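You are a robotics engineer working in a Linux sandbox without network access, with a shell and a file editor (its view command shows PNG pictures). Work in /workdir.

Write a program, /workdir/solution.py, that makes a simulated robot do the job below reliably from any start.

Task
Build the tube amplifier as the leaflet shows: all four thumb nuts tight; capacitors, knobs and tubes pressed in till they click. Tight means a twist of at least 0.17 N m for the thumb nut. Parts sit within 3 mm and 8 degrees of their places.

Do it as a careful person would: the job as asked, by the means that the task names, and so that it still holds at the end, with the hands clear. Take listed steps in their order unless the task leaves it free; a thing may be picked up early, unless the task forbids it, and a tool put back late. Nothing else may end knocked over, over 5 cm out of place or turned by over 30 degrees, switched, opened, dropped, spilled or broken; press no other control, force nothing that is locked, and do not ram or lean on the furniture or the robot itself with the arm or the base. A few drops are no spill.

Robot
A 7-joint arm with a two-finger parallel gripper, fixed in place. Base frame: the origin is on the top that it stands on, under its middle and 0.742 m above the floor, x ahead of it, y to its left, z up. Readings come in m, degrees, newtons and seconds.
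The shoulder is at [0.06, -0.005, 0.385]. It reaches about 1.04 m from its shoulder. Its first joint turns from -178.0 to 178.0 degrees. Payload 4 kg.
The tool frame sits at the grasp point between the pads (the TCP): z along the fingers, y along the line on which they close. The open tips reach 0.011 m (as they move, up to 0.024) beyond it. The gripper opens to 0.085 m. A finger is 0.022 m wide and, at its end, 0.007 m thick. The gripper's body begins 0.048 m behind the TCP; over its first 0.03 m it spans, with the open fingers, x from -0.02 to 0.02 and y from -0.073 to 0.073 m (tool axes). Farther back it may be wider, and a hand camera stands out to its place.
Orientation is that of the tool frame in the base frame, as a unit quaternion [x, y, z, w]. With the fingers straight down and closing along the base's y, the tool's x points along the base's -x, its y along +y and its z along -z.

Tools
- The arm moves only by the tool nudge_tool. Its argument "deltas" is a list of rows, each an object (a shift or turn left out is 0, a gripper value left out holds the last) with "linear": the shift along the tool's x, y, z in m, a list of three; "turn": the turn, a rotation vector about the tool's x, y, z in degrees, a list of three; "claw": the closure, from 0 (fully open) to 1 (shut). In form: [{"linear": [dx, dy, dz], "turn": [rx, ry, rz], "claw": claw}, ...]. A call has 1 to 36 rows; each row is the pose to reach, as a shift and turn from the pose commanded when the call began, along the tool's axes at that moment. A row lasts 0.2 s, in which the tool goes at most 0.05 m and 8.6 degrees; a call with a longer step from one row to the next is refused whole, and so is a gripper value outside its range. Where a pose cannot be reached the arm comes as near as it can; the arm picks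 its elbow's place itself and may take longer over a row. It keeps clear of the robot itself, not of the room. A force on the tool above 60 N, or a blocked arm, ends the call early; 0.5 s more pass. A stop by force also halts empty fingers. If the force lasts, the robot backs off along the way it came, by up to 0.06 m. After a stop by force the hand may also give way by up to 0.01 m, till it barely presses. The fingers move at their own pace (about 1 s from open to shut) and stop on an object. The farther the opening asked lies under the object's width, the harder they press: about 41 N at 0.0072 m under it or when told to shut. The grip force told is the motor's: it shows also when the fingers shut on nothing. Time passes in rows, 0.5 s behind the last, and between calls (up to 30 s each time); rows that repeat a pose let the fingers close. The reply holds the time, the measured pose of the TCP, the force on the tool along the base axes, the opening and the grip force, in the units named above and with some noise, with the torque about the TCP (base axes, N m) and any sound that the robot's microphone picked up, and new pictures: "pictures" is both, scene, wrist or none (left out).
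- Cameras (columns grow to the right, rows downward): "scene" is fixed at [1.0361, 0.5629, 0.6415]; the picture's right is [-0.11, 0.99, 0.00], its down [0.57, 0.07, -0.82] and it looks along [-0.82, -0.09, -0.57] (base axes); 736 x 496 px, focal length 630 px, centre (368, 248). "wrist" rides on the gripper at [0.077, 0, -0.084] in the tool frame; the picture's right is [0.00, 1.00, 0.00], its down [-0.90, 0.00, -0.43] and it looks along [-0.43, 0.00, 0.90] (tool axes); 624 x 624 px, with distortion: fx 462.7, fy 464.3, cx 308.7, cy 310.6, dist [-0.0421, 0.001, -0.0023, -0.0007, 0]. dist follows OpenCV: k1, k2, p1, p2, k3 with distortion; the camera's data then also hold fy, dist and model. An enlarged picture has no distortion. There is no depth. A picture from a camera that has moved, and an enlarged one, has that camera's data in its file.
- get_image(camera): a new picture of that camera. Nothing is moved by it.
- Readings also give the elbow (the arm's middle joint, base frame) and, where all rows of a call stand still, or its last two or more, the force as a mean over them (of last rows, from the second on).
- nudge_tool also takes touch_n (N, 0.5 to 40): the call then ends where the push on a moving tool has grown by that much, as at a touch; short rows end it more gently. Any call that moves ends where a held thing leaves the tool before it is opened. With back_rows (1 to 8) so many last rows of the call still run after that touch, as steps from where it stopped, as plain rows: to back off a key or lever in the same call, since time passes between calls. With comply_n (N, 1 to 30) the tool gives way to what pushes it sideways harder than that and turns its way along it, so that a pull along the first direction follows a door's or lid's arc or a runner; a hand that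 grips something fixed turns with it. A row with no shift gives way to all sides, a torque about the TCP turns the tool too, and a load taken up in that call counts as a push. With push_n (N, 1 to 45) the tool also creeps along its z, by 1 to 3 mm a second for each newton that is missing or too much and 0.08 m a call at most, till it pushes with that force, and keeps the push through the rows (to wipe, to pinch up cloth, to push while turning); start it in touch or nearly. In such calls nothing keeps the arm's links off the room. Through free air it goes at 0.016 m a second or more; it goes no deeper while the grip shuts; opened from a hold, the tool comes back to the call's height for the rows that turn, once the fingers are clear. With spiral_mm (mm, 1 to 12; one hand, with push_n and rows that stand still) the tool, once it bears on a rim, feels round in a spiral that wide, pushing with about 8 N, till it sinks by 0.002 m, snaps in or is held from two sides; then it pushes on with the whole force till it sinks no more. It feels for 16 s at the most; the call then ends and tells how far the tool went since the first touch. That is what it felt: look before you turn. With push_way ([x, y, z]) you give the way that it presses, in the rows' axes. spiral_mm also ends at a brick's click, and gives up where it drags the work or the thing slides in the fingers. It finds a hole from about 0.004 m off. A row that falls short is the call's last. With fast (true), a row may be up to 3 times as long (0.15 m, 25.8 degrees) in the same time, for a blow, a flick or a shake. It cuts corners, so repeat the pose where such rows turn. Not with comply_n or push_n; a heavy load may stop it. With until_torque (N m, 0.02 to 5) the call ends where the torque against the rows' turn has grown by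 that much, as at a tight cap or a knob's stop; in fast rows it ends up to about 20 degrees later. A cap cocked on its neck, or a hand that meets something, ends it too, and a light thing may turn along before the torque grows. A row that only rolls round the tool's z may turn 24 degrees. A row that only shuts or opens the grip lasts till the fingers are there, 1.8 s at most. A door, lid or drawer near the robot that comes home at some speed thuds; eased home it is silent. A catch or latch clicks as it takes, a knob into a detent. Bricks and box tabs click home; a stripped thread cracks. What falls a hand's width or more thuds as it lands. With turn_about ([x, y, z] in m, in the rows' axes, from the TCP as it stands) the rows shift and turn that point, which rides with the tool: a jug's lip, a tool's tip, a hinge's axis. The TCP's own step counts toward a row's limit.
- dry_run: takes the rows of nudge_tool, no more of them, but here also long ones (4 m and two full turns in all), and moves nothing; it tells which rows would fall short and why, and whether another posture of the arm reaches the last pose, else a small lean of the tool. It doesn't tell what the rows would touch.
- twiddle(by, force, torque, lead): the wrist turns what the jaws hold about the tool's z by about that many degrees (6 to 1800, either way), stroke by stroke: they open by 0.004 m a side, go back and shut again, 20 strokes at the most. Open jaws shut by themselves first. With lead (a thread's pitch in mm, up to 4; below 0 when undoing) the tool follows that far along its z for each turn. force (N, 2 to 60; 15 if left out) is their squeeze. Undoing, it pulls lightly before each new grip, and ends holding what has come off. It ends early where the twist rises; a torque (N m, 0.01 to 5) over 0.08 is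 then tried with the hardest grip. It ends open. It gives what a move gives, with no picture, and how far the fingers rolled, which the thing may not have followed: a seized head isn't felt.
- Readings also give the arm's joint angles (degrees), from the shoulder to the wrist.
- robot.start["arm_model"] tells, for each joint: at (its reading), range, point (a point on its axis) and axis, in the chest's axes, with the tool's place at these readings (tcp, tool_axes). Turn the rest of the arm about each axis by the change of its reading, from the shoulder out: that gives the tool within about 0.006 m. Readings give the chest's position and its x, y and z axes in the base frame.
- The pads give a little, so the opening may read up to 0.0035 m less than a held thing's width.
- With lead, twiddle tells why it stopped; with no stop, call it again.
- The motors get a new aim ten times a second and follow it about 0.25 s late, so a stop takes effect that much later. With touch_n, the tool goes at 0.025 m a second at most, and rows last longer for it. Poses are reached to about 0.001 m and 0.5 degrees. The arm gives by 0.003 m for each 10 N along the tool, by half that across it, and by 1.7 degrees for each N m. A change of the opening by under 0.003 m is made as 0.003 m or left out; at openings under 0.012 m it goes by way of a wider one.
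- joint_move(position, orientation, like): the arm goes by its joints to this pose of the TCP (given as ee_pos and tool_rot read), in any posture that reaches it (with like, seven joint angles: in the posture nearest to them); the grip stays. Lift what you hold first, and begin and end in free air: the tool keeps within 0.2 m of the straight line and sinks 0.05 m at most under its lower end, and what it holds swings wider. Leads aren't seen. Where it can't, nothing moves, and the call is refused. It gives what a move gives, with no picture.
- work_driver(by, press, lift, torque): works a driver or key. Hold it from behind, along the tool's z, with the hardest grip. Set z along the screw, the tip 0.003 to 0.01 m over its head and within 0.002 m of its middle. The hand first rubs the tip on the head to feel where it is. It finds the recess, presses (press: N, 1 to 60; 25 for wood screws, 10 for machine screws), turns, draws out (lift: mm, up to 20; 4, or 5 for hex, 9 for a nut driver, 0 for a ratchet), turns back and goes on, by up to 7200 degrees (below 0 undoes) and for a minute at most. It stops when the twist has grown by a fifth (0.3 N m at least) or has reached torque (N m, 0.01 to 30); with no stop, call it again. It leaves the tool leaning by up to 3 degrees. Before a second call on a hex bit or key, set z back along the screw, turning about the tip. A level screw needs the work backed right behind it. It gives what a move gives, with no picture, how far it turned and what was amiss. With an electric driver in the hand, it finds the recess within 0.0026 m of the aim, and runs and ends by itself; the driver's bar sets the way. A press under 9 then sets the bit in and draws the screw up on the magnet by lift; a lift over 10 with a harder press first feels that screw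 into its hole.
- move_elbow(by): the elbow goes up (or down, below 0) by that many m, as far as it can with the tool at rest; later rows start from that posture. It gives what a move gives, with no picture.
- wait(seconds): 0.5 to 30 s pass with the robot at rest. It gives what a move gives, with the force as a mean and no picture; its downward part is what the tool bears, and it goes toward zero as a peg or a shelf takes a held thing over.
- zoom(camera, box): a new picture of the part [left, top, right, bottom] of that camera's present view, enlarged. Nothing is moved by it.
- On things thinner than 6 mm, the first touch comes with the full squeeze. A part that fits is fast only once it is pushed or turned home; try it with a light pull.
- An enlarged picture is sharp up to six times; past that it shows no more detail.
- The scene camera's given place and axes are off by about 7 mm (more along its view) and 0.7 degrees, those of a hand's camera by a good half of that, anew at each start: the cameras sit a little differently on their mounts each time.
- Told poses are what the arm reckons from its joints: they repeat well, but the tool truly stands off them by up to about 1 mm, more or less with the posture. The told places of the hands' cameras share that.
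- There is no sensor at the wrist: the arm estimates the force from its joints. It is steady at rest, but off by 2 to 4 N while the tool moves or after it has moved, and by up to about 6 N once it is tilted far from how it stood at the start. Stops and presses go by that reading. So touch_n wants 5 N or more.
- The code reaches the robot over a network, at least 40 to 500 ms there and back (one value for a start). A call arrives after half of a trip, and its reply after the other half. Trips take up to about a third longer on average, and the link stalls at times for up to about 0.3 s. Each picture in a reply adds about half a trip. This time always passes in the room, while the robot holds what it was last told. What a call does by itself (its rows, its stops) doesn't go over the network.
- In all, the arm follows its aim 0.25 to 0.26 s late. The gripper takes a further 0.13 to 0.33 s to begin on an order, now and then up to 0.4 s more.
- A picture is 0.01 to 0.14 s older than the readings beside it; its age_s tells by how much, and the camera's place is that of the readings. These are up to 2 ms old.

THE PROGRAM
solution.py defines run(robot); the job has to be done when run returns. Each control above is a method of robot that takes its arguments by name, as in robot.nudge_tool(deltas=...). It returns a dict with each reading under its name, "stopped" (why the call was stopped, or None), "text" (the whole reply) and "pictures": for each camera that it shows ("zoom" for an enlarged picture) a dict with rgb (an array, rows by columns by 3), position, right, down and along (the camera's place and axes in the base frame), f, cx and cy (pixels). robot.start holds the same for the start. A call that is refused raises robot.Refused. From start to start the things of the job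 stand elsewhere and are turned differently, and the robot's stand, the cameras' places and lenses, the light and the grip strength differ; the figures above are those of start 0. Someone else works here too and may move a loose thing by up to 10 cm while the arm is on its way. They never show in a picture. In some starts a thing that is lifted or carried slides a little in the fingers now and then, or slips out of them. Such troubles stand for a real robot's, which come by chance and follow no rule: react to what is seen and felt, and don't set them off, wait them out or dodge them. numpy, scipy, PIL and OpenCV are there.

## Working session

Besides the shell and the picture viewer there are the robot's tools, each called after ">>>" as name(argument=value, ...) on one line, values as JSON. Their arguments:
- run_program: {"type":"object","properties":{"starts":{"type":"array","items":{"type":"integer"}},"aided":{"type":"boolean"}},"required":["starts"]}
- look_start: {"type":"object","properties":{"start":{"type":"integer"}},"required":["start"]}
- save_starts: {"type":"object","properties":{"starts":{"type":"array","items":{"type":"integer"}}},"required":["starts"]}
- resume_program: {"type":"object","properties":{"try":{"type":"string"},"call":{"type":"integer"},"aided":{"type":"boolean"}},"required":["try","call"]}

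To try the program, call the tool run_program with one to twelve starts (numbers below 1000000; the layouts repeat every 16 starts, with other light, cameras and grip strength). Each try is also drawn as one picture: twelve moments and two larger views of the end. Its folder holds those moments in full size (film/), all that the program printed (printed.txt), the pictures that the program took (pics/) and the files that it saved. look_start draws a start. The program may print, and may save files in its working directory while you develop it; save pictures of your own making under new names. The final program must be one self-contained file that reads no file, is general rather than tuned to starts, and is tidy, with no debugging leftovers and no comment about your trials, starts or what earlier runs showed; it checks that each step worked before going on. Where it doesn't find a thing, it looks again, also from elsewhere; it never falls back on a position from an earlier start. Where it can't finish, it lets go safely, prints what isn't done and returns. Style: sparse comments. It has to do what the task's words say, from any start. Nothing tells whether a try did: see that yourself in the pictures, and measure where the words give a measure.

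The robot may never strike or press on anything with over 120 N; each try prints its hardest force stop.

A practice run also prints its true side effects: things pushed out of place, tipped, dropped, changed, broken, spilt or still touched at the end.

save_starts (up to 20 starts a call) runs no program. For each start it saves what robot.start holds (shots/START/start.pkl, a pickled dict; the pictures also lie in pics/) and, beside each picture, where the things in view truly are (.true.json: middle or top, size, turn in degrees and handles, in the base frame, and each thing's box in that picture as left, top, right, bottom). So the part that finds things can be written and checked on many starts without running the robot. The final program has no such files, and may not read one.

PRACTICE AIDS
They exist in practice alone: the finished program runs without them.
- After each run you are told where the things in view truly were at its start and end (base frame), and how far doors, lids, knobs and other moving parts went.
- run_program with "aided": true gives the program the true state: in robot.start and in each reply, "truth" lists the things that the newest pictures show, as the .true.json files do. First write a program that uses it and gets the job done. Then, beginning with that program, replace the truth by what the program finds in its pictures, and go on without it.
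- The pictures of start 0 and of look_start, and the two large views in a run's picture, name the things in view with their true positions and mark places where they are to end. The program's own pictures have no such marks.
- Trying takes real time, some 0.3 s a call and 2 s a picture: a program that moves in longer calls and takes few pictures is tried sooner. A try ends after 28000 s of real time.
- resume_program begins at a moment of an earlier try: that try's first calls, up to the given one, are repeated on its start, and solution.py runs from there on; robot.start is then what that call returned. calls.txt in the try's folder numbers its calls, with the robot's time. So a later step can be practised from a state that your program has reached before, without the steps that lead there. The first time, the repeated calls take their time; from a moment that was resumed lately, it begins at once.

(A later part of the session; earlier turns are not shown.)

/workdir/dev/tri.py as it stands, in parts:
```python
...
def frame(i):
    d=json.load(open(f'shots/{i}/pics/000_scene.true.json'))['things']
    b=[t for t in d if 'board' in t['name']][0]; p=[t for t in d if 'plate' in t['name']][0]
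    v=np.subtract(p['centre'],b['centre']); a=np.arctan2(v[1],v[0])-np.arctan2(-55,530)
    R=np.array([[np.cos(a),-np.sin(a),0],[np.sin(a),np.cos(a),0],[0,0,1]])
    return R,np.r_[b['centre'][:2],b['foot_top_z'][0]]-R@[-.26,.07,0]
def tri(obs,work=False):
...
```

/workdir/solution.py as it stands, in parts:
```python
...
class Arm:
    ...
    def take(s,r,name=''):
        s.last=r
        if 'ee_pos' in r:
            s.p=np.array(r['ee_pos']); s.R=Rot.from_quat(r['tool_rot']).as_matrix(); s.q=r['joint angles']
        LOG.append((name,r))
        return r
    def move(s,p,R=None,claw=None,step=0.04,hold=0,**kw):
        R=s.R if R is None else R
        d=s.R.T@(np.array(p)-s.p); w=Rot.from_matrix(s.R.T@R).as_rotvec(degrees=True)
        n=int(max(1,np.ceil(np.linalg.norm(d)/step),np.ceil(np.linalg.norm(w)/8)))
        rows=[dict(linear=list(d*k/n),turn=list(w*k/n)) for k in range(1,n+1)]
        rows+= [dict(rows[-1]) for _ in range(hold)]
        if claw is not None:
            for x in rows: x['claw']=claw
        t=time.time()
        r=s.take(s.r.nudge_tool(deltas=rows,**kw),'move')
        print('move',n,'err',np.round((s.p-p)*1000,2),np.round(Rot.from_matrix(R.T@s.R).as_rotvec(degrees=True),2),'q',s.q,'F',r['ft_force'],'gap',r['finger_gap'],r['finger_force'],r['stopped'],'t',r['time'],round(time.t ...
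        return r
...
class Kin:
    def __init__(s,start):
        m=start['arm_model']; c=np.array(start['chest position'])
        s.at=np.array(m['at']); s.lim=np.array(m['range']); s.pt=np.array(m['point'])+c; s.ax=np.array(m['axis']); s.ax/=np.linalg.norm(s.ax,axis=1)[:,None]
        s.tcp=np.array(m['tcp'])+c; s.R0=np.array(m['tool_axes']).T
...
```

```bash
cd /workdir
python3 - <<'E'
import pickle,numpy as np,cv2
L=pickle.load(open('runs/003_start6/log.pkl','rb'))
for n,r in L[-10:]:
    c=r['pictures']['wrist']; print(r['ee_pos'],r['tool_rot'],c['position'],c['right'],c['along'],r['finger_gap'])
ims=[L[i][1]['pictures']['wrist']['rgb'][300:,:,::-1] for i in (-1,-9,-6,-4)]
ims=[(255*(i/255.)**.6).astype('u1') for i in ims]
cv2.imwrite('dev/a.png',np.vstack([np.hstack(ims[:2]),np.hstack(ims[2:])]))
E
```

```text
[0.4875, 0.277, 0.1559] [-0.668, 0.744, -0.003, -0.003] [0.479  0.2007 0.2407] [-9.944e-01  1.050e-01  6.000e-04] [ 0.0439  0.4204 -0.9063] 0.0683
[0.4875, 0.277, 0.1559] [-0.668, 0.744, -0.003, -0.003] [0.479  0.2007 0.2407] [-9.944e-01  1.051e-01  7.000e-04] [ 0.0438  0.4204 -0.9063] 0.0512
[0.4875, 0.277, 0.1558] [-0.668, 0.744, -0.003, -0.003] [0.479  0.2007 0.2406] [-9.944e-01  1.051e-01  7.000e-04] [ 0.0438  0.4205 -0.9063] 0.0344
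[0.4875, 0.277, 0.1558] [-0.668, 0.744, -0.002, -0.003] [0.479  0.2007 0.2406] [-9.944e-01  1.051e-01  8.000e-04] [ 0.0438  0.4205 -0.9062] 0.0252
[0.4875, 0.277, 0.1558] [-0.668, 0.744, -0.002, -0.003] [0.479  0.2007 0.2406] [-9.944e-01  1.052e-01  9.000e-04] [ 0.0437  0.4206 -0.9062] 0.0171
[0.4875, 0.277, 0.1558] [-0.668, 0.744, -0.002, -0.003] [0.479  0.2007 0.2406] [-9.944e-01  1.051e-01  8.000e-04] [ 0.0437  0.4205 -0.9062] 0.0087
[0.4875, 0.277, 0.1557] [-0.668, 0.744, -0.002, -0.003] [0.4789 0.2007 0.2405] [-9.944e-01  1.051e-01  9.000e-04] [ 0.0436  0.4206 -0.9062] 0.0
[0.4875, 0.277, 0.1558] [-0.668, 0.744, -0.002, -0.003] [0.479  0.2007 0.2405] [-9.944e-01  1.052e-01  9.000e-04] [ 0.0437  0.4206 -0.9062] 0.0168
[0.4875, 0.277, 0.1557] [-0.668, 0.744, -0.002, -0.003] [0.4789 0.2007 0.2405] [-0.9944  0.1052  0.001 ] [ 0.0436  0.4206 -0.9062] 0.0428
[0.4875, 0.277, 0.1556] [-0.668, 0.744, -0.002, -0.003] [0.4789 0.2006 0.2404] [-0.9944  0.1053  0.0011] [ 0.0436  0.4206 -0.9062] 0.0848
```

View /workdir/dev/a.png

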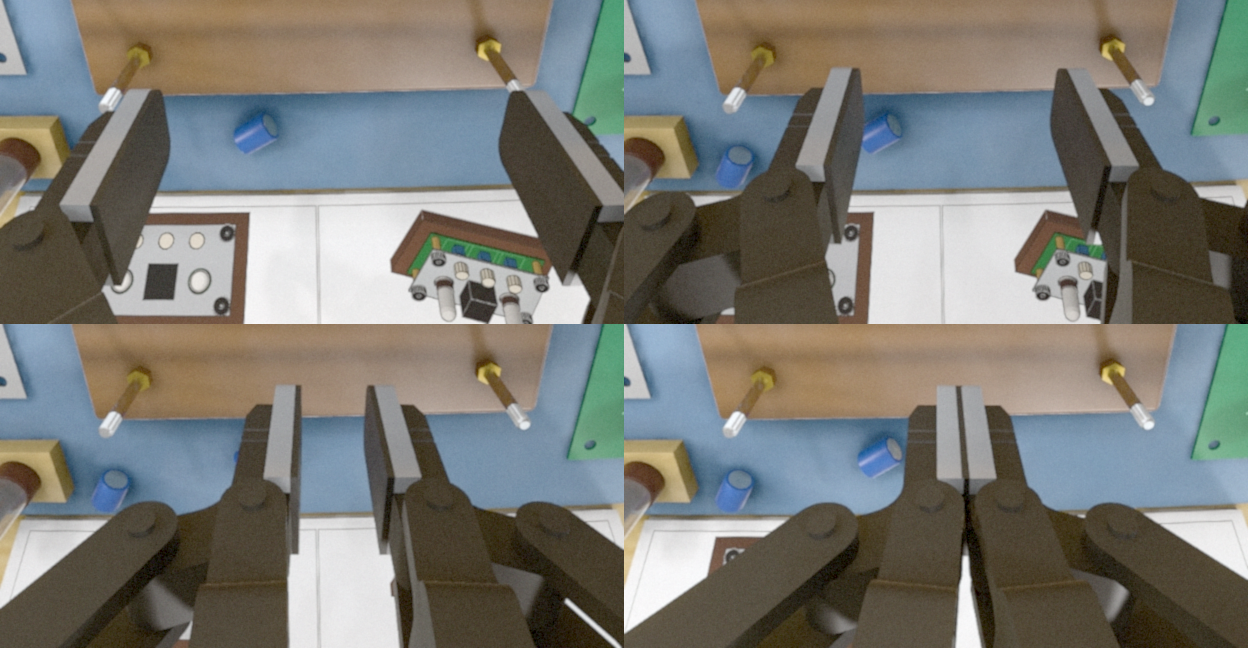

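```bash
cd /workdir
mkdir -p src; cat > src/00_head.py <<'E'
"""Builds the tube amplifier. Lengths are in mm, angles in degrees, poses are 4x4 matrices."""
import itertools

import cv2
import numpy as np
from scipy import ndimage
from scipy.spatial.transform import Rotation

X, Y, Z = np.eye(3)
DOWN = np.diag([-1.0, 1.0, -1.0])


class Trouble(Exception):
    """A step did not work out and may be tried again."""


def unit(v):
    v = np.asarray(v, float)
    return v / np.maximum(np.linalg.norm(v, axis=-1, keepdims=True), 1e-12)


def norm(v):
    return np.linalg.norm(v, axis=-1)


def wrap(angle):
    return (angle + 180) % 360 - 180


def rot(vector):
    return Rotation.from_rotvec(vector, degrees=True).as_matrix()


def rotvec(matrix):
    return Rotation.from_matrix(matrix).as_rotvec(degrees=True)


def heading(v):
    return np.degrees(np.arctan2(v[..., 1], v[..., 0]))


def angle_between(a, b):
    return np.degrees(np.arccos(np.clip(np.sum(unit(a) * unit(b), axis=-1), -1, 1)))


def swing(a, b):
    """The shortest turn that takes direction a to b, as a rotation vector."""
    axis = np.cross(a, b)
    if norm(axis) < 1e-9:
        axis = np.cross(a, [0.6, 0.64, 0.48])
    return unit(axis) * angle_between(a, b)


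def pose(position=(0, 0, 0), rotation=None):
    T = np.eye(4)
    T[:3, 3] = position
    if rotation is not None:
        T[:3, :3] = rotation
    return T


def inverse(T):
    return np.linalg.inv(T)


def apply(T, points):
    return np.asarray(points, float) @ T[:3, :3].T + T[:3, 3]


def shifted(T, by):
    return pose(by) @ T


E
cat > src/10_arm.py <<'E'
# ---------------------------------------------------------------- the arm

def tip_reach(gap):
    """How far the finger tips stand beyond the TCP at this opening."""
    return np.sqrt(57.5 ** 2 - (gap / 2 - 5.7) ** 2) - 33.2


class Arm:
    def __init__(self, robot):
        self.robot = robot
        model = robot.start["arm_model"]
        points = 1000 * np.array(model["point"])
        self.shoulder = 1000 * np.array(robot.start["chest position"]) + [*points[0, :2], points[1, 2]]
        self.upper, self.fore = norm(points[3] - points[1]), norm(points[5] - points[3])
        self.hand = norm(1000 * np.array(model["tcp"]) - points[5])
        self.limits = np.array(model["range"])
        self.sounds = []
        self.read(robot.start)
        self.aim = self.pose

    def read(self, reply):
        self.reply = reply
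        self.pose = pose(1000 * np.array(reply["ee_pos"]), Rotation.from_quat(reply["tool_rot"]).as_matrix())
        self.joints = np.array(reply["joint angles"])
        self.force = np.array(reply["ft_force"])
        self.gap = 1000 * reply["finger_gap"]
        return reply

    def posture(self, poses):
        """Joint angles for these poses with the elbow upright, and their least distance from a limit."""
        R = poses[..., :3, :3]
        wrist = poses[..., :3, 3] - self.hand * R[..., 2] - self.shoulder
        bend = (norm(wrist) ** 2 - self.upper ** 2 - self.fore ** 2) / (2 * self.upper * self.fore)
        q1 = np.arctan2(wrist[..., 1], wrist[..., 0])
        q4 = np.arccos(np.clip(bend, -1, 1))
        q2 = (np.arctan2(norm(wrist[..., :2]), wrist[..., 2])
              - np.arctan2(self.fore * np.sin(q4), self.upper + self.fore * np.cos(q4)))
        forearm = Rotation.from_euler("ZY", np.stack([q1, q2 + q4], -1)).as_matrix()
        M = np.swapaxes(forearm, -1, -2) @ R * [-1, -1, 1]
        side = np.where(M[..., 0, 2] < 0, -1, 1)
        q5 = -np.arctan2(side * M[..., 1, 2], side * M[..., 0, 2])
        q6 = side * np.arccos(np.clip(M[..., 2, 2], -1, 1))
        q7 = -np.arctan2(side * M[..., 2, 1], -side * M[..., 2, 0])
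        q = np.degrees(np.stack([q1, q2, 0 * q1, q4, q5, q6, q7], -1))
        return q, np.minimum(q - self.limits[:, 0], self.limits[:, 1] - q).min(-1)

    def twist(self, T):
        """A pose as bearing of the wrist, lean of the tool and its roll from 'camera outward'."""
        bearing = heading(T[:3, 3] - self.hand * T[:3, 2] - self.shoulder)
        lean = swing(-Z, T[:3, 2])
        return bearing, lean, wrap(heading(rot(-lean) @ T[:3, 0]) - bearing)

    def line(self, start, goal, step=40.0, turn=8.0):
        """Poses on the straight way to goal that roll the way round which the last joint allows."""
        (b0, lean0, roll0), (b1, lean1, roll1) = self.twist(start), self.twist(goal)
        spin = wrap(b1 - b0) + roll1 - roll0
        shift = goal[:3, 3] - start[:3, 3]
        level = rot(-lean0) @ start[:3, :3]
        for count in itertools.count(max(1, int(np.ceil(max(norm(shift) / step, abs(spin) / turn))))):
            s = np.arange(count + 1)[:, None] / count
            poses = np.tile(np.eye(4), (count + 1, 1, 1))
            poses[:, :3, 3] = start[:3, 3] + s * shift
            poses[:, :3, :3] = R = rot(lean0 + s * (lean1 - lean0)) @ rot(s * spin * Z) @ level
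            if norm(rotvec(np.swapaxes(R[:-1], 1, 2) @ R[1:])).max() <= turn + 0.1:
                return poses[1:]

    def follow(self, poses, gap=None, **options):
        """Runs through the poses; returns why the arm stopped early, or None."""
        for first in range(0, len(poses), 36):
            part = poses[first:first + 36]
            rows = []
            for T in inverse(self.aim) @ np.array(part):
                rows.append({"linear": (T[:3, 3] / 1000).tolist(), "turn": rotvec(T[:3, :3]).tolist()})
                if gap is not None:
                    rows[-1]["claw"] = float(np.clip(1 - gap / 85.3, 0, 1))
            stopped = self.read(self.robot.nudge_tool(deltas=rows, **options))["stopped"]
            self.aim = part[-1]
            if stopped or "push_n" in options or "comply_n" in options:
                self.aim = self.pose
                return stopped
            if norm(self.aim[:3, 3] - self.pose[:3, 3]) > 15:
                self.aim = self.pose
                return "fell short"
        return None

    def by_joints(self, goal):
        self.read(self.robot.joint_move(position=(goal[:3, 3] / 1000).tolist(),
                                        orientation=Rotation.from_matrix(goal[:3, :3]).as_quat().tolist(),
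                                        like=self.posture(goal)[0].tolist()))
        self.aim = self.pose if self.reply["stopped"] else goal
        return self.reply["stopped"]


E
cat > dev/logger.py <<'E'

import pickle, time
np.set_printoptions(precision=2, suppress=True, linewidth=170)
class Logged:
    def __init__(s, robot):
        s._r = robot; s.start = robot.start; s.Refused = robot.Refused; s.n = 0
        s.f = open('log.pkl', 'wb'); s.put('start', {}, robot.start)
    def put(s, name, kw, r):
        r = dict(r)
        if r.get('pictures'):
            r['pictures'] = {k: {**v, 'rgb': cv2.imencode('.png', v['rgb'])[1]} for k, v in r['pictures'].items()}
        pickle.dump((s.n, name, kw, r), s.f); s.f.flush()
    def note(s, name, **kw):
        pickle.dump((s.n, 'note:' + name, kw, {}), s.f); s.f.flush()
    def __getattr__(s, name):
        fn = getattr(s._r, name)
        def call(**kw):
            s.n += 1
            r = fn(**kw); s.put(name, kw, r); return r
        return call
def true_frame(robot):
    d = robot.start['truth']
    b=[t for t in d if 'board' in t['name']][0]; p=[t for t in d if 'plate' in t['name']][0]
    v=np.subtract(p['centre'],b['centre']); a=np.degrees(np.arctan2(v[1],v[0])-np.arctan2(-55,530))
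    R=rot(a*Z)
    return pose(1000*np.r_[b['centre'][:2],b['foot_top_z'][0]]-R@[-260,70,0],R)

E
cat > dev/util.py <<'E'
import pickle,cv2,glob,numpy as np,json
np.set_printoptions(precision=2, suppress=True, linewidth=170)
def load(run,pics=True):
    if isinstance(run,int): run=glob.glob(f'/workdir/runs/{run:03d}_*')[0]
    f=open(run+'/log.pkl','rb'); L=[]
    while True:
        try: e=pickle.load(f)
        except (EOFError,pickle.UnpicklingError): return L
        if pics:
            for v in (e[3].get('pictures') or {}).values(): v['rgb']=cv2.imdecode(v['rgb'],1)
        L.append(e)
def mont(ims,cols,out='/workdir/dev/a.png',size=None,rgb=True):
    if size: ims=[cv2.resize(i,None,fx=size/max(i.shape[:2]),fy=size/max(i.shape[:2]),interpolation=cv2.INTER_AREA if size<max(i.shape[:2]) else cv2.INTER_CUBIC) for i in ims]
    H=max(i.shape[0] for i in ims); W=max(i.shape[1] for i in ims)
    ims=[cv2.copyMakeBorder(i,0,H-i.shape[0],0,W-i.shape[1],0) for i in ims]
    while len(ims)%cols: ims.append(ims[0]*0)
    m=np.vstack([np.hstack(ims[k:k+cols]) for k in range(0,len(ims),cols)])
    cv2.imwrite(out,m[...,::-1] if rgb else m)
E
cat > dev/e3.py <<'E'
CAM=pose([77.3,.7,-84.1],np.array([[0,1,0],[-.9028,0,-.43],[-.43,0,.9028]]).T)
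def run(robot):
    robot=Logged(robot); a=Arm(robot); M=true_frame(robot)
    def err(T): return np.r_[a.pose[:3,3]-T[:3,3],rotvec(a.pose[:3,:3]@T[:3,:3].T)]
    def go(T):
        q,m=a.posture(T)
        if m<3: print('skip',q); return False
        t=time.time(); t0=a.reply['time']
        if abs(a.joints[2])>25: s=a.by_joints(T); n=0
        else: P=a.line(a.aim,T); n=len(P); s=a.follow(P)
        print('go',n,s,q.round(),a.joints.round(),err(T),round(a.reply['time']-t0,1),round(time.time()-t,1))
        return True
    def view(c,dist,roll,tilt=0):
        c=apply(M,c); b=heading(c-a.shoulder)
        R=rot((b+roll+180)*Z)@DOWN@rot(tilt*Y)
        C=pose((0,0,0),R)@CAM
        T=pose(c-dist*C[:3,2]-C[:3,3],R)
        if go(T): robot.get_image(camera='wrist')
    B=[-260,70,0]
    view(B,300,0,25)
    for d,r,t in ((220,0,0),(220,50,20),(220,100,0),(300,150,20),(220,150,0),(330,60,0),(240,-40,0),(240,-150,0),(220,-150,25)): view(B,d,r,t)
    for d,r,t in ((300,-130,0),(300,-40,0),(300,50,0),(260,50,25),(360,50,0)): view([0,0,40],d,r,t)
    for d,r,t in ((240,64,25),(240,-26,25),(240,-26,40),(240,150,0)): view([270,15,0],d,r,t)
    T=pose(apply(M,[-60,-100,120]),M[:3,:3]@rot(-90*Z)@DOWN); go(T)
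    for g in (85.3,60,40,20,85.3):
        a.follow([a.aim],gap=g); robot.note('fingers',gap=a.gap); robot.get_image(camera='wrist')
    for goal in (shifted(T,[20,20,0]),shifted(T,[0,0,-30]),T@pose((0,0,0),rot(20*Z))):
        go(goal)
        a.read(robot.wait(seconds=1)); print(' wait',err(goal),a.force)
        for i in range(4):
            e=err(goal)
            a.follow([pose(a.aim[:3,3]-e[:3],rot(-e[3:])@a.aim[:3,:3])]); print(' fix',err(goal),a.force)
        a.read(robot.wait(seconds=3)); print(' wait',err(goal),a.force)
        for i in range(4):
            goal=shifted(goal,-2*Z); a.follow([shifted(a.aim,-Z),shifted(a.aim,-2*Z)]); print(' down',err(goal),a.force)
E
cat src/00_head.py src/10_arm.py dev/logger.py dev/e3.py > solution.py
```

```text
(no output)
```

>>> run_program(starts=[0,1,4], aided=true)

```text
start 0: the program crashed; ended at 0 s after 1 calls; force stops 0; side effects: none; picture: runs/006_start0/film.png
truly, at the start (base frame, m): amplifier plinth middle [0.159, 0.549, 0.044], turned 42.0 degrees; circuit board middle [-0.081, 0.426, 0.03], turned 42.0 degrees; cover plate middle [0.349, 0.741, 0.026], turned 42.0 degrees; brass spacer middle [-0.046, 0.276, 0.021], turned 42.0 degrees; brass spacer middle [-0.009, 0.31, 0.021], turned 42.0 degrees; brass spacer middle [0.197, 0.308, 0.012], turned -108.0 degrees; brass spacer middle [0.153, 0.226, 0.012], turned -61.0 degrees; capacitor middle [-0.002, 0.593, 0.016], turned -54.0 degrees; capacitor middle [0.048, 0.623, 0.016], turned -66.0 degrees; thumb nut middle [0.405, 0.51, 0.004], turned -61.0 degrees; thumb nut middle [0.495, 0.616, 0.004], turned -53.0 degrees; thumb nut middle [0.521, 0.667, 0.01], turned 87.0 degrees; thumb nut middle [0.514, 0.544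, 0.004], turned 43.0 degrees; amplifier tube middle [0.151, 0.698, 0.021], turned -103.0 degrees; amplifier tube middle [0.215, 0.857, 0.016], turned 74.0 degrees; control knob middle [0.32, 0.528, 0.016], turned 32.0 degrees
truly, at the end (base frame, m): amplifier plinth middle [0.159, 0.549, 0.044], turned 42.0 degrees; circuit board middle [-0.081, 0.426, 0.03], turned 42.0 degrees; cover plate middle [0.349, 0.741, 0.026], turned 42.0 degrees; brass spacer middle [-0.046, 0.276, 0.021], turned 42.0 degrees; brass spacer middle [-0.009, 0.31, 0.021], turned 42.0 degrees; brass spacer middle [0.197, 0.308, 0.012], turned -108.0 degrees; brass spacer middle [0.153, 0.226, 0.012], turned -61.0 degrees; capacitor middle [-0.002, 0.593, 0.016], turned -54.0 degrees; capacitor middle [0.048, 0.623, 0.016], turned -66.0 degrees; thumb nut middle [0.405, 0.51, 0.004], turned -61.0 degrees; thumb nut middle [0.495, 0.616, 0.004], turned -53.0 degrees; thumb nut middle [0.521, 0.667, 0.01], turned 87.0 degrees; thumb nut middle [0.514, 0.544, 0.004], turned 43.0 degrees; amplifier tube middle [0.151, 0.698, 0.021], turned -103.0 degrees; amplifier tube middle [0.215, 0.857, 0.016], turned 74.0 degrees; control knob middle [0.32, 0.528, 0.016], turned 32.0 degrees
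Traceback (most recent call last):
  File "solution.py", line 213, in run
    view(B,300,0,25)
    ~~~~^^^^^^^^^^^^
  File "solution.py", line 211, in view
    if go(T): robot.get_image(camera='wrist')
       ~~^^^
  File "solution.py", line 202, in go
    if abs(a.joints[2])>25: s=a.by_joints(T); n=0
                              ~~~~~~~~~~~^^^
  File "solution.py", line 160, in by_joints
    self.read(self.robot.joint_move(position=(goal[:3, 3] / 1000).tolist(),
              ~~~~~~~~~~~~~~~~~~~~~^^^^^^^^^^^^^^^^^^^^^^^^^^^^^^^^^^^^^^^^
  File "solution.py", line 185, in call
    r = fn(**kw); s.put(name, kw, r); return r
Refused: it found no way there; nothing moved

start 1: the program ran to its end; ended at 123 s after 80 calls; force stops 0; side effects: none; picture: runs/006_start1/film.png
truly, at the start (base frame, m): amplifier plinth middle [0.504, 0.316, 0.037], turned 0.0 degrees; circuit board middle [0.243, 0.384, 0.023], turned 0.0 degrees; cover plate middle [0.773, 0.333, 0.019], turned 0.0 degrees; brass spacer middle [0.169, 0.248, 0.014], turned 0.0 degrees; brass spacer middle [0.219, 0.249, 0.014], turned 0.0 degrees; brass spacer middle [0.308, 0.149, 0.005], turned -154.0 degrees; brass spacer middle [0.649, 0.088, 0.005], turned 176.0 degrees; capacitor middle [0.391, 0.427, 0.009], turned -88.0 degrees; capacitor middle [0.607, 0.429, 0.009], turned 60.0 degrees; thumb nut middle [0.676, 0.157, 0.002], turned -149.0 degrees; thumb nut middle [0.908, 0.154, -0.003], turned -113.0 degrees; thumb nut middle [0.75, -0.001, -0.003], turned -178.0 degrees; thumb nut middle [0.744, 0.095, -0.003], turned 22.0 degrees; amplifier tube middle [0.546, 0.463, 0.014], turned -156.0 degrees; amplifier tube middle [0.758, 0.443, 0.038], turned 0.0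 degrees; control knob middle [0.434, 0.17, 0.009], turned 149.0 degrees
truly, at the end (base frame, m): amplifier plinth middle [0.504, 0.316, 0.037], turned 0.0 degrees; circuit board middle [0.243, 0.384, 0.023], turned 0.0 degrees; cover plate middle [0.773, 0.333, 0.019], turned 0.0 degrees; brass spacer middle [0.169, 0.248, 0.014], turned 0.0 degrees; brass spacer middle [0.219, 0.249, 0.014], turned 0.0 degrees; brass spacer middle [0.308, 0.149, 0.005], turned -154.0 degrees; brass spacer middle [0.649, 0.088, 0.005], turned 176.0 degrees; capacitor middle [0.391, 0.427, 0.009], turned -88.0 degrees; capacitor middle [0.607, 0.429, 0.009], turned 60.0 degrees; thumb nut middle [0.676, 0.157, 0.002], turned -149.0 degrees; thumb nut middle [0.908, 0.154, -0.003], turned -113.0 degrees; thumb nut middle [0.75, -0.001, -0.003], turned -178.0 degrees; thumb nut middle [0.744, 0.095, -0.003], turned 22.0 degrees; amplifier tube middle [0.546, 0.463, 0.014], turned -156.0 degrees; amplifier tube middle [0.758, 0.443, 0.038], turned 0.0 degrees; control knob middle [0.434, 0.17, 0.009], turned 149.0 degrees
.    0.   81.   77.   24. -106.] [  38.   60.    1.   81.   75.   24. -106.] [-0.34  0.23 -0.1  -0.04 -0.13 -0.26] 6.5 3.4
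skip [ 25.95  85.72   0.     0.    -0.    94.28 149.07]
go 13 None [ 29.  42.   0. 108.  -0.  31.  61.] [ -1.  53. -48. 106.  54.  47.  14.] [0.54 0.4  1.1  0.16 0.   0.06] 3.7 1.9
go 0 None [ 30.  44.   0. 102.   0.  34.  60.] [ 29.  44.  -2. 102.   2.  34.  59.] [ 0.44 -0.2   0.2   0.16  0.    0.22] 4.0 2.2
 wait [ 0.24 -0.1   0.4   0.16  0.    0.22] [-1.  -1.5 -0.9]
 fix [ 0.14  0.2  -0.9  -0.16  0.32 -0.35] [-1.2 -1.1 -0.4]
 fix [-0.06  0.6   0.2   0.08 -0.4   0.22] [-1.7 -0.8 -0.2]
 fix [-0.86 -0.5   0.6  -0.16  0.32  0.22] [-1.9 -0.4  1.1]
 fix [ 0.94  0.    0.2   0.   -0.32 -0.35] [-1.5 -0.8  1.1]
 wait [ 0.94  0.    0.    0.   -0.32 -0.35] [-1.8 -0.7  1. ]
 down [ 0.64  0.   -0.3   0.   -0.32 -0.35] [-1.2 -0.9  1.2]
 down [ 0.74 -0.1  -0.4   0.   -0.32 -0.35] [-1.7 -0.9  1.3]
 down [ 0.74  0.1  -0.6   0.   -0.32 -0.35] [-1.4 -1.1  2.3]
 down [ 0.84 -0.1  -0.5   0.   -0.32 -0.35] [-1.  -1.   2.7]
go 1 None [ 29.  45.   0. 108.  -0.  27.  61.] [ 28.  45.  -2. 108.   2.  26.  59.] [ 0.04  0.3   0.2   0.24 -0.08 -0.02] 1.0 0.6
 wait [-0.26  0.2   0.   -0.    0.16 -0.02] [-0.8 -1.4  0.3]
 fix [ 0.84 -0.3   0.3  -0.    0.16 -0.02] [-0.8 -0.8  0.3]
 fix [-0.16  0.4  -0.3  -0.    0.16 -0.02] [-0.8 -0.6  0.1]
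 fix [ 0.04  0.2  -0.3  -0.32 -0.33 -0.02] [-0.8 -1.1  0. ]
 fix [ 0.04 -0.7   0.2   0.41 -0.24 -0.02] [-1.6 -1.2  0.5]
 wait [ 0.14 -1.    0.4   0.41 -0.24 -0.02] [-1.6 -0.8  0.1]
 down [ 0.54 -0.6  -0.2   0.41 -0.24 -0.02] [-1.6 -1.   0.6]
 down [-0.66 -0.1   0.    0.41 -0.24 -0.02] [-1.9 -0.9  0.5]
 down [-0.56 -0.2  -0.3   0.41 -0.24 -0.02] [-1.9 -1.4  0.7]
 down [-0.76 -0.2   0.6   0.41 -0.24 -0.02] [-2.2 -1.5  0.7]
go 3 None [ 29.  42.   0. 108.  -0.  31.  41.] [ 31.  42.   3. 108.  -4.  31.  45.] [ 0.14  0.3   0.4   0.16 -0.03 -0.22] 1.4 0.9
 wait [ 0.14  0.5   0.    0.    0.   -0.06] [-1.  -2.  -0.8]
 fix [ 0.14  0.5   0.    0.    0.   -0.06] [-1.1 -1.8 -0.8]
 fix [ 0.34 -0.8   0.    0.    0.   -0.06] [-0.5 -1.7 -0.9]
 fix [-0.56 -0.6  -0.1   0.    0.   -0.06] [-1.  -1.4 -0.5]
 fix [0.24 0.9  0.2  0.   0.   0.45] [-1.9 -1.7  0.1]
 wait [0.04 0.6  0.1  0.   0.   0.35] [-1.8 -2.2  0.1]
 down [ 0.04  0.6  -0.2   0.    0.    0.35] [-2.2 -2.5  0.3]
 down [ 0.14  0.4  -0.3   0.    0.    0.35] [-2.5 -2.2  0.4]
 down [ 0.34  0.5  -0.1   0.    0.    0.35] [-1.4 -2.3  0.5]
 down [ 0.04  0.4  -0.2   0.    0.    0.35] [-1.7 -1.9  0.5]

start 4: the program ran to its end; ended at 113 s after 80 calls; force stops 0; side effects: none; picture: runs/006_start4/film.png
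truly, at the start (base frame, m): amplifier plinth middle [0.48, 0.198, 0.039], turned -13.0 degrees; circuit board middle [0.242, 0.324, 0.025], turned -13.0 degrees; cover plate middle [0.747, 0.154, 0.021], turned -13.0 degrees; brass spacer middle [0.139, 0.208, 0.016], turned -13.0 degrees; brass spacer middle [0.188, 0.197, 0.016], turned -13.0 degrees; brass spacer middle [0.281, 0.069, 0.007], turned 79.0 degrees; brass spacer middle [0.43, -0.022, 0.007], turned 10.0 degrees; capacitor middle [0.441, 0.349, 0.011], turned 99.0 degrees; capacitor middle [0.608, 0.305, 0.011], turned -135.0 degrees; thumb nut middle [0.624, -0.031, -0.001], turned 37.0 degrees; thumb nut middle [0.732, 0.003, 0.008], turned -62.0 degrees; thumb nut middle [0.712, -0.1, -0.001], turned -107.0 degrees; thumb nut middle [0.668, 0.013, 0.008], turned 166.0 degrees; amplifier tube middle [0.554, 0.305, 0.016], turned -52.0 degrees; amplifier tube middle [0.78, 0.298, 0.016], turned 152.0 degrees; control knob middle [0.55, 0.019, 0.006], turned 111.0 degrees
truly, at the end (base frame, m): amplifier plinth middle [0.48, 0.198, 0.039], turned -13.0 degrees; circuit board middle [0.242, 0.324, 0.025], turned -13.0 degrees; cover plate middle [0.747, 0.154, 0.021], turned -13.0 degrees; brass spacer middle [0.139, 0.208, 0.016], turned -13.0 degrees; brass spacer middle [0.188, 0.197, 0.016], turned -13.0 degrees; brass spacer middle [0.281, 0.069, 0.007], turned 79.0 degrees; brass spacer middle [0.43, -0.022, 0.007], turned 10.0 degrees; capacitor middle [0.441, 0.349, 0.011], turned 99.0 degrees; capacitor middle [0.608, 0.305, 0.011], turned -135.0 degrees; thumb nut middle [0.624, -0.031, -0.001], turned 37.0 degrees; thumb nut middle [0.732, 0.003, 0.008], turned -62.0 degrees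; thumb nut middle [0.712, -0.1, -0.001], turned -107.0 degrees; thumb nut middle [0.668, 0.013, 0.008], turned 166.0 degrees; amplifier tube middle [0.554, 0.305, 0.016], turned -52.0 degrees; amplifier tube middle [0.78, 0.298, 0.016], turned 152.0 degrees; control knob middle [0.55, 0.019, 0.006], turned 111.0 degrees
4.] [ 27.  53.   2. 100. -78. -24.  43.] [-0.16  0.12  0.8   0.11 -0.06 -0.05] 3.7 2.0
go 23 None [ 14.  67.   0.  44.  -0.  70. 149.] [  9.  68. -15.  43.  15.  70. 143.] [-0.07 -0.36 -0.17  0.11 -0.02  0.22] 7.6 4.7
go 11 None [ 19.  36.   0. 123.   0.  21.  59.] [ 23.  36.   6. 124. -10.  20.  68.] [-0.3  -0.04  0.    0.05 -0.25  0.02] 3.1 1.6
go 1 None [ 20.  37.   0. 118.  -0.  24.  57.] [ 25.  37.   7. 119. -10.  24.  66.] [-0.1   0.06  0.1  -0.09 -0.07  0.09] 0.9 0.5
 wait [-0.3  -0.04  0.3  -0.02 -0.16  0.09] [-1.2 -1.1  0.9]
 fix [-0.4  -0.04  0.2  -0.02 -0.16  0.09] [-1.3 -1.   1. ]
 fix [ 0.8  -0.24 -0.5   0.04  0.32 -0.23] [-0.5 -0.1  0.5]
 fix [ 0.6   0.76  0.5   0.02  0.16 -0.23] [-0.4  0.7  0.5]
 fix [-0.4  -0.24  0.    0.3  -0.2   0.34] [-0.3 -0.3 -0.1]
 wait [-0.4  -0.24 -0.1   0.3  -0.2   0.34] [-0.2 -0.4  0. ]
 down [-0.4  -0.44 -0.7   0.3  -0.2   0.34] [-1.  -0.1  1.3]
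 down [-1.3  -0.84 -0.8   0.3  -0.2   0.34] [0.  0.1 1.8]
 down [-0.5  -0.44 -0.2   0.3  -0.2   0.34] [0.2 0.1 2.2]
 down [-0.7  -0.44 -0.3   0.3  -0.2   0.34] [0.2 0.4 2.3]
go 1 None [ 19.  41.   0. 124.  -0.  16.  59.] [ 21.  41.   4. 124. -10.  16.  69.] [-0.1   0.06  0.1   0.02  0.16 -0.23] 0.8 0.5
 wait [ 0.2   0.16  0.2  -0.05  0.25 -0.23] [0.5 1.4 0.5]
 fix [-0.1  -0.24 -0.4   0.23 -0.11  0.34] [0.7 0.8 0.4]
 fix [-0.2  -0.04 -0.3  -0.21 -0.47 -0.23] [0.3 0.4 0.2]
 fix [-0.1  -0.14 -0.3   0.11  0.23 -0.23] [0.5 0.2 0.3]
 fix [0.7  0.36 0.8  0.02 0.16 0.25] [-1.   0.2  0.5]
 wait [0.7  0.36 0.7  0.02 0.16 0.25] [-0.8  0.3  0.5]
 down [ 0.8   0.06  0.3  -0.05  0.25  0.25] [-0.1  0.4  1.1]
 down [0.3  0.06 0.   0.04 0.32 0.25] [0.9 0.1 2.2]
 down [ 0.5  -0.14  1.1   0.04  0.32  0.25] [0.8 0.  2.4]
 down [ 0.1  -0.14  0.9   0.04  0.32  0.25] [ 0.9 -0.1  3.5]
go 3 None [ 19.  36.   0. 123.   0.  21.  39.] [ 25.  36.  10. 124. -17.  22.  55.] [ 0.4   0.26  0.    0.26  0.01 -0.19] 1.2 0.8
 wait [ 0.2   0.26 -0.3   0.16 -0.05 -0.09] [-0.5  0.4 -0.1]
 fix [ 0.2   0.26 -0.3   0.16 -0.05 -0.09] [-0.6  0.5 -0.4]
 fix [-0.2  -0.14  1.1  -0.52  0.24  0.01] [-0.6  1.3  0.3]
 fix [-0.6  -0.14 -0.3   0.26  0.01  0.07] [-0.3  0.8  0.9]
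 fix [ 1.   -0.64 -0.1  -0.15 -0.21 -0.09] [-0.4  1.1  0.5]
 wait [ 0.8  -0.34 -0.2  -0.15 -0.21  0.01] [-0.6  0.8  0.5]
 down [ 0.7  -0.54 -0.4  -0.3  -0.16  0.01] [0.  0.7 1.4]
 down [ 0.8  -0.34 -0.6  -0.3  -0.16  0.01] [0.7 0.7 1.7]
 down [ 0.6  -0.34 -0.5  -0.3  -0.16  0.01] [1.  0.2 1.7]
 down [ 0.5  -0.24 -0.8  -0.3  -0.16  0.01] [0.8 1.1 1.6]
```

```bash
cd /workdir; ls -l --time-style=full-iso runs/*/log.pkl | tail -3; cat runs/005*/printed.txt | sed 's/  */ /g; s/\. / /g' | head -22
```

```text
-rw-r--r-- 1 agent agent  1199587 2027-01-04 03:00:39.133151871 +0000 runs/006_start0/log.pkl
-rw-r--r-- 1 agent agent 13522768 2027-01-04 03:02:13.630480923 +0000 runs/006_start1/log.pkl
-rw-r--r-- 1 agent agent 12527163 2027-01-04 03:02:08.627763234 +0000 runs/006_start4/log.pklcat: 'runs/005*/printed.txt': No such file or directory
```

```bash
cd /workdir; cat >> dev/logger.py <<'E'
_out = open('out.txt', 'w')
def print(*a, **k):
    import builtins, re, io
    s = io.StringIO(); builtins.print(*a, file=s, **k)
    _out.write(re.sub(r' +', ' ', s.getvalue()).replace('[ ', '[').replace(' ]', ']')); _out.flush()

E
cat > dev/e4.py <<'E'
def run(robot):
    robot=Logged(robot); a=Arm(robot); M=true_frame(robot)
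    def err(T): return np.r_[a.pose[:3,3]-T[:3,3],rotvec(a.pose[:3,:3]@T[:3,:3].T)]
    T=pose(apply(M,[88,-46,130]),M[:3,:3]@DOWN); a.by_joints(T); print(a.joints)
    def show(tag): print(tag,(a.aim[:3,3]-T[:3,3]).round(2),err(a.aim).round(1),a.reply['time'])
    for ax in (X,Y,-Z):
        for i in range(10):
            a.follow([shifted(a.aim,.2*ax)]); show('step')
    for n in (1,3,6,12,1,3,6,12):
        a.follow([shifted(T,10*Z)]); a.follow([shifted(T,10*Z*(1-k/4)) for k in range(1,4)]+[T]*n); show(f'hold{n}')
    for n in (5,10,20,30):
        a.follow([shifted(T,10*Z)]); a.follow([shifted(T,10*Z*(1-k/n)) for k in range(1,n+1)],touch_n=8); show(f'slow{n}')
    for k in range(2):
        a.follow([shifted(T,10*Z)]); a.follow([T])
        for i in range(8):
            a.follow([shifted(a.aim,-.5*err(T)[:3])]); print('fix',(a.aim[:3,3]-T[:3,3]).round(2),err(T).round(1))
    print(a.reply['text'])
E
cat src/00_head.py src/10_arm.py dev/logger.py dev/e4.py > solution.py
```

```text
(no output)
```

>>> run_program(starts=[4], aided=true)

```text
start 4: the program ran to its end; ended at 84 s after 75 calls; force stops 0; side effects: none; picture: runs/007_start4/film.png
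truly, at the start (base frame, m): amplifier plinth middle [0.48, 0.198, 0.039], turned -13.0 degrees; circuit board middle [0.242, 0.324, 0.025], turned -13.0 degrees; cover plate middle [0.747, 0.154, 0.021], turned -13.0 degrees; brass spacer middle [0.139, 0.208, 0.016], turned -13.0 degrees; brass spacer middle [0.188, 0.197, 0.016], turned -13.0 degrees; brass spacer middle [0.281, 0.069, 0.007], turned 79.0 degrees; brass spacer middle [0.43, -0.022, 0.007], turned 10.0 degrees; capacitor middle [0.441, 0.349, 0.011], turned 99.0 degrees; capacitor middle [0.608, 0.305, 0.011], turned -135.0 degrees; thumb nut middle [0.624, -0.031, -0.001], turned 37.0 degrees; thumb nut middle [0.732, 0.003, 0.008], turned -62.0 degrees; thumb nut middle [0.712, -0.1, -0.001], turned -107.0 degrees; thumb nut middle [0.668, 0.013, 0.008], turned 166.0 degrees; amplifier tube middle [0.554, 0.305, 0.016], turned -52.0 degrees; amplifier tube middle [0.78, 0.298, 0.016], turned 152.0 degrees; control knob middle [0.55, 0.019, 0.006], turned 111.0 degrees
truly, at the end (base frame, m): amplifier plinth middle [0.48, 0.198, 0.039], turned -13.0 degrees; circuit board middle [0.242, 0.324, 0.025], turned -13.0 degrees; cover plate middle [0.747, 0.154, 0.021], turned -13.0 degrees; brass spacer middle [0.139, 0.208, 0.016], turned -13.0 degrees; brass spacer middle [0.188, 0.197, 0.016], turned -13.0 degrees; brass spacer middle [0.281, 0.069, 0.007], turned 79.0 degrees; brass spacer middle [0.43, -0.022, 0.007], turned 10.0 degrees; capacitor middle [0.608, 0.305, 0.011], turned -135.0 degrees; thumb nut middle [0.624, -0.031, -0.001], turned 37.0 degrees; thumb nut middle [0.732, 0.003, 0.008], turned -62.0 degrees; thumb nut middle [0.712, -0.1, -0.001], turned -107.0 degrees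; thumb nut middle [0.668, 0.013, 0.008], turned 166.0 degrees; amplifier tube middle [0.554, 0.305, 0.016], turned -52.0 degrees; amplifier tube middle [0.78, 0.298, 0.016], turned 152.0 degrees; control knob middle [0.55, 0.019, 0.006], turned 111.0 degrees; control knob middle [0.389, 0.102, 0.011], turned -91.0 degrees
```

```bash
cd /workdir; cat $(ls -d runs/* | tail -1)/out.txt | head -60
```

```text
[13.8 46.5 -1.9 91.5 1.9 42.3 151.]
step [0.2 0. 0.] [-0.1 -0. -0.4 0. 0.2 0.3] 3.4
step [0.4 0. 0.] [-0.3 -0. -0.4 0. 0.2 0.3] 4.1
step [0.6 0. 0.] [-0.5 -0. -0.4 0. 0.2 0.3] 4.9
step [0.8 0. 0.] [-0.7 -0. -0.3 0. 0.2 0.3] 5.7
step [1. 0. 0.] [0.1 -0.5 -0.5 -0.1 0.2 0.3] 6.4
step [1.2 0. 0.] [-0.2 -0.2 -0.2 0. 0.2 0.3] 7.2
step [1.4 0. 0.] [-0.5 -0.2 -0.2 0. 0.2 0.3] 8.0
step [1.6 0. 0.] [-0.7 -0.2 -0.3 0. 0.2 0.3] 8.7
step [1.8 0. 0.] [-0. -0.3 -0.3 -0.1 0.2 0.3] 9.5
step [2. 0. 0.] [-0.1 -0. 0.1 0. 0.2 0.3] 10.2
step [2. 0.2 0.] [-0.1 -0.2 0. 0. 0.2 0.3] 11.0
step [2. 0.4 0.] [-0.1 -0.4 0. 0. 0.2 0.3] 11.8
step [2. 0.6 0.] [-0.1 -0.6 0. 0. 0.2 0.3] 12.5
step [2. 0.8 0.] [-0.1 -0.8 0. 0. 0.2 0.3] 13.3
step [2. 1. 0.] [-0.1 -1. 0. 0. 0.2 0.3] 14.1
step [2. 1.2 0.] [0.8 -1. -0.3 0. 0.2 0.3] 14.8
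step [2. 1.4 0.] [0.6 -1. -0.3 0. 0.2 0.2] 15.6
step [2. 1.6 0.] [0.2 -0.2 0. 0. 0.2 0.3] 16.4
step [2. 1.8 0.] [0.2 -0.4 0. 0. 0.2 0.3] 17.1
step [2. 2. 0.] [0.2 -0.6 -0.1 0. 0.2 0.3] 17.9
step [2. 2. -0.2] [0.2 -0.6 0.2 0. 0.2 0.3] 18.6
step [2. 2. -0.4] [0.2 -0.6 0.4 0. 0.2 0.3] 19.4
step [2. 2. -0.6] [0.2 -0.6 0.6 0. 0.2 0.3] 20.2
step [2. 2. -0.8] [0.2 -0.6 0.8 0. 0.2 0.3] 20.9
step [2. 2. -1.] [0.1 -0.9 -0.3 0. 0.2 0.3] 21.7
step [2. 2. -1.2] [0.2 -0.9 -0. 0. 0.2 0.3] 22.5
step [2. 2. -1.4] [0.2 -0.9 0.2 0. 0.2 0.3] 23.2
step [2. 2. -1.6] [0.2 -0.9 0.4 0. 0.2 0.3] 24.0
step [2. 2. -1.8] [0.2 -0.9 0.6 0. 0.2 0.3] 24.8
step [2. 2. -2.] [0.2 -0.9 -0.3 0. 0.2 0.3] 25.6
hold1 [0. 0. 0.] [0.1 -0.3 -0.4 0. 0.1 -0.1] 27.7
hold3 [0. 0. 0.] [0.2 -0.2 0.1 0. 0.1 -0.1] 30.2
hold6 [0. 0. 0.] [0.6 -0.2 -0.1 0.1 0.1 -0.1] 33.4
hold12 [0. 0. 0.] [0.4 -0.4 0.2 0. 0.1 -0.1] 37.7
hold1 [0. 0. 0.] [-0. -1. -0.2 0. 0.1 -0.1] 39.8
hold3 [0. 0. 0.] [0.3 -0.8 -0.1 0. 0.1 -0.1] 42.4
hold6 [0. 0. 0.] [0.7 -0.5 -0.1 0.1 0.1 -0.1] 45.5
hold12 [0. 0. 0.] [0.5 -0.5 0.3 0. 0.1 -0.1] 49.8
slow5 [0. 0. 0.] [0.1 -0.5 -0.1 0. 0.1 -0.1] 52.1
slow10 [0. 0. 0.] [0.4 -0.5 -0.2 0. 0.1 -0.1] 55.5
slow20 [0. 0. 0.] [0.2 -0.7 0. 0. 0.1 -0.1] 60.8
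slow30 [0. 0. 0.] [-0. -0.4 -0.7 0. 0.1 -0.1] 68.2
fix [0.02 0.22 0.] [-0. -0.4 0.4 0.1 0.1 -0.1]
fix [0.05 0.44 -0.2] [0.8 0.1 -0.9 0. 0.1 -0.1]
fix [-0.33 0.41 0.25] [0.2 -0.4 0.6 0.1 0.1 -0.1]
fix [-0.4 0.63 -0.05] [0.1 -0.3 0.3 0. 0.1 -0.1]
fix [-0.43 0.8 -0.2] [-0.4 0.6 -0.9 0. 0.1 -0.1]
fix [-0.2 0.52 0.25] [0.8 0.1 0.1 0.1 0.1 -0.1]
fix [-0.58 0.49 0.2] [-0.2 -0.5 0. 0.1 0.1 -0.1]
fix [-0.45 0.76 0.2] [-0.2 -0.5 0. 0.1 0.1 -0.1]
fix [-0.03 0.22 0.25] [0.1 -0.3 -0.2 0.1 0.1 -0.1]
fix [-0.05 0.39 0.35] [0.1 -0.4 -0.3 0. 0.1 -0.1]
fix [-0.08 0.61 0.5] [-0.1 0.6 0.1 0. 0.1 -0.2]
fix [-0. 0.33 0.45] [0.5 0.4 0.2 0.1 0.1 -0.1]
fix [-0.23 0.15 0.35] [0.5 0.4 0.1 0. 0.1 -0.1]
fix [-0.45 -0.03 0.3] [-0.3 -0.5 0.3 0.1 0.1 -0.1]
fix [-0.28 0.24 0.15] [-0.4 -0.4 0.2 0. 0.1 -0.1]
fix [-0.05 0.46 0.05] [0.4 0.2 0.2 0. 0.1 -0.1]
time: 83.5
```

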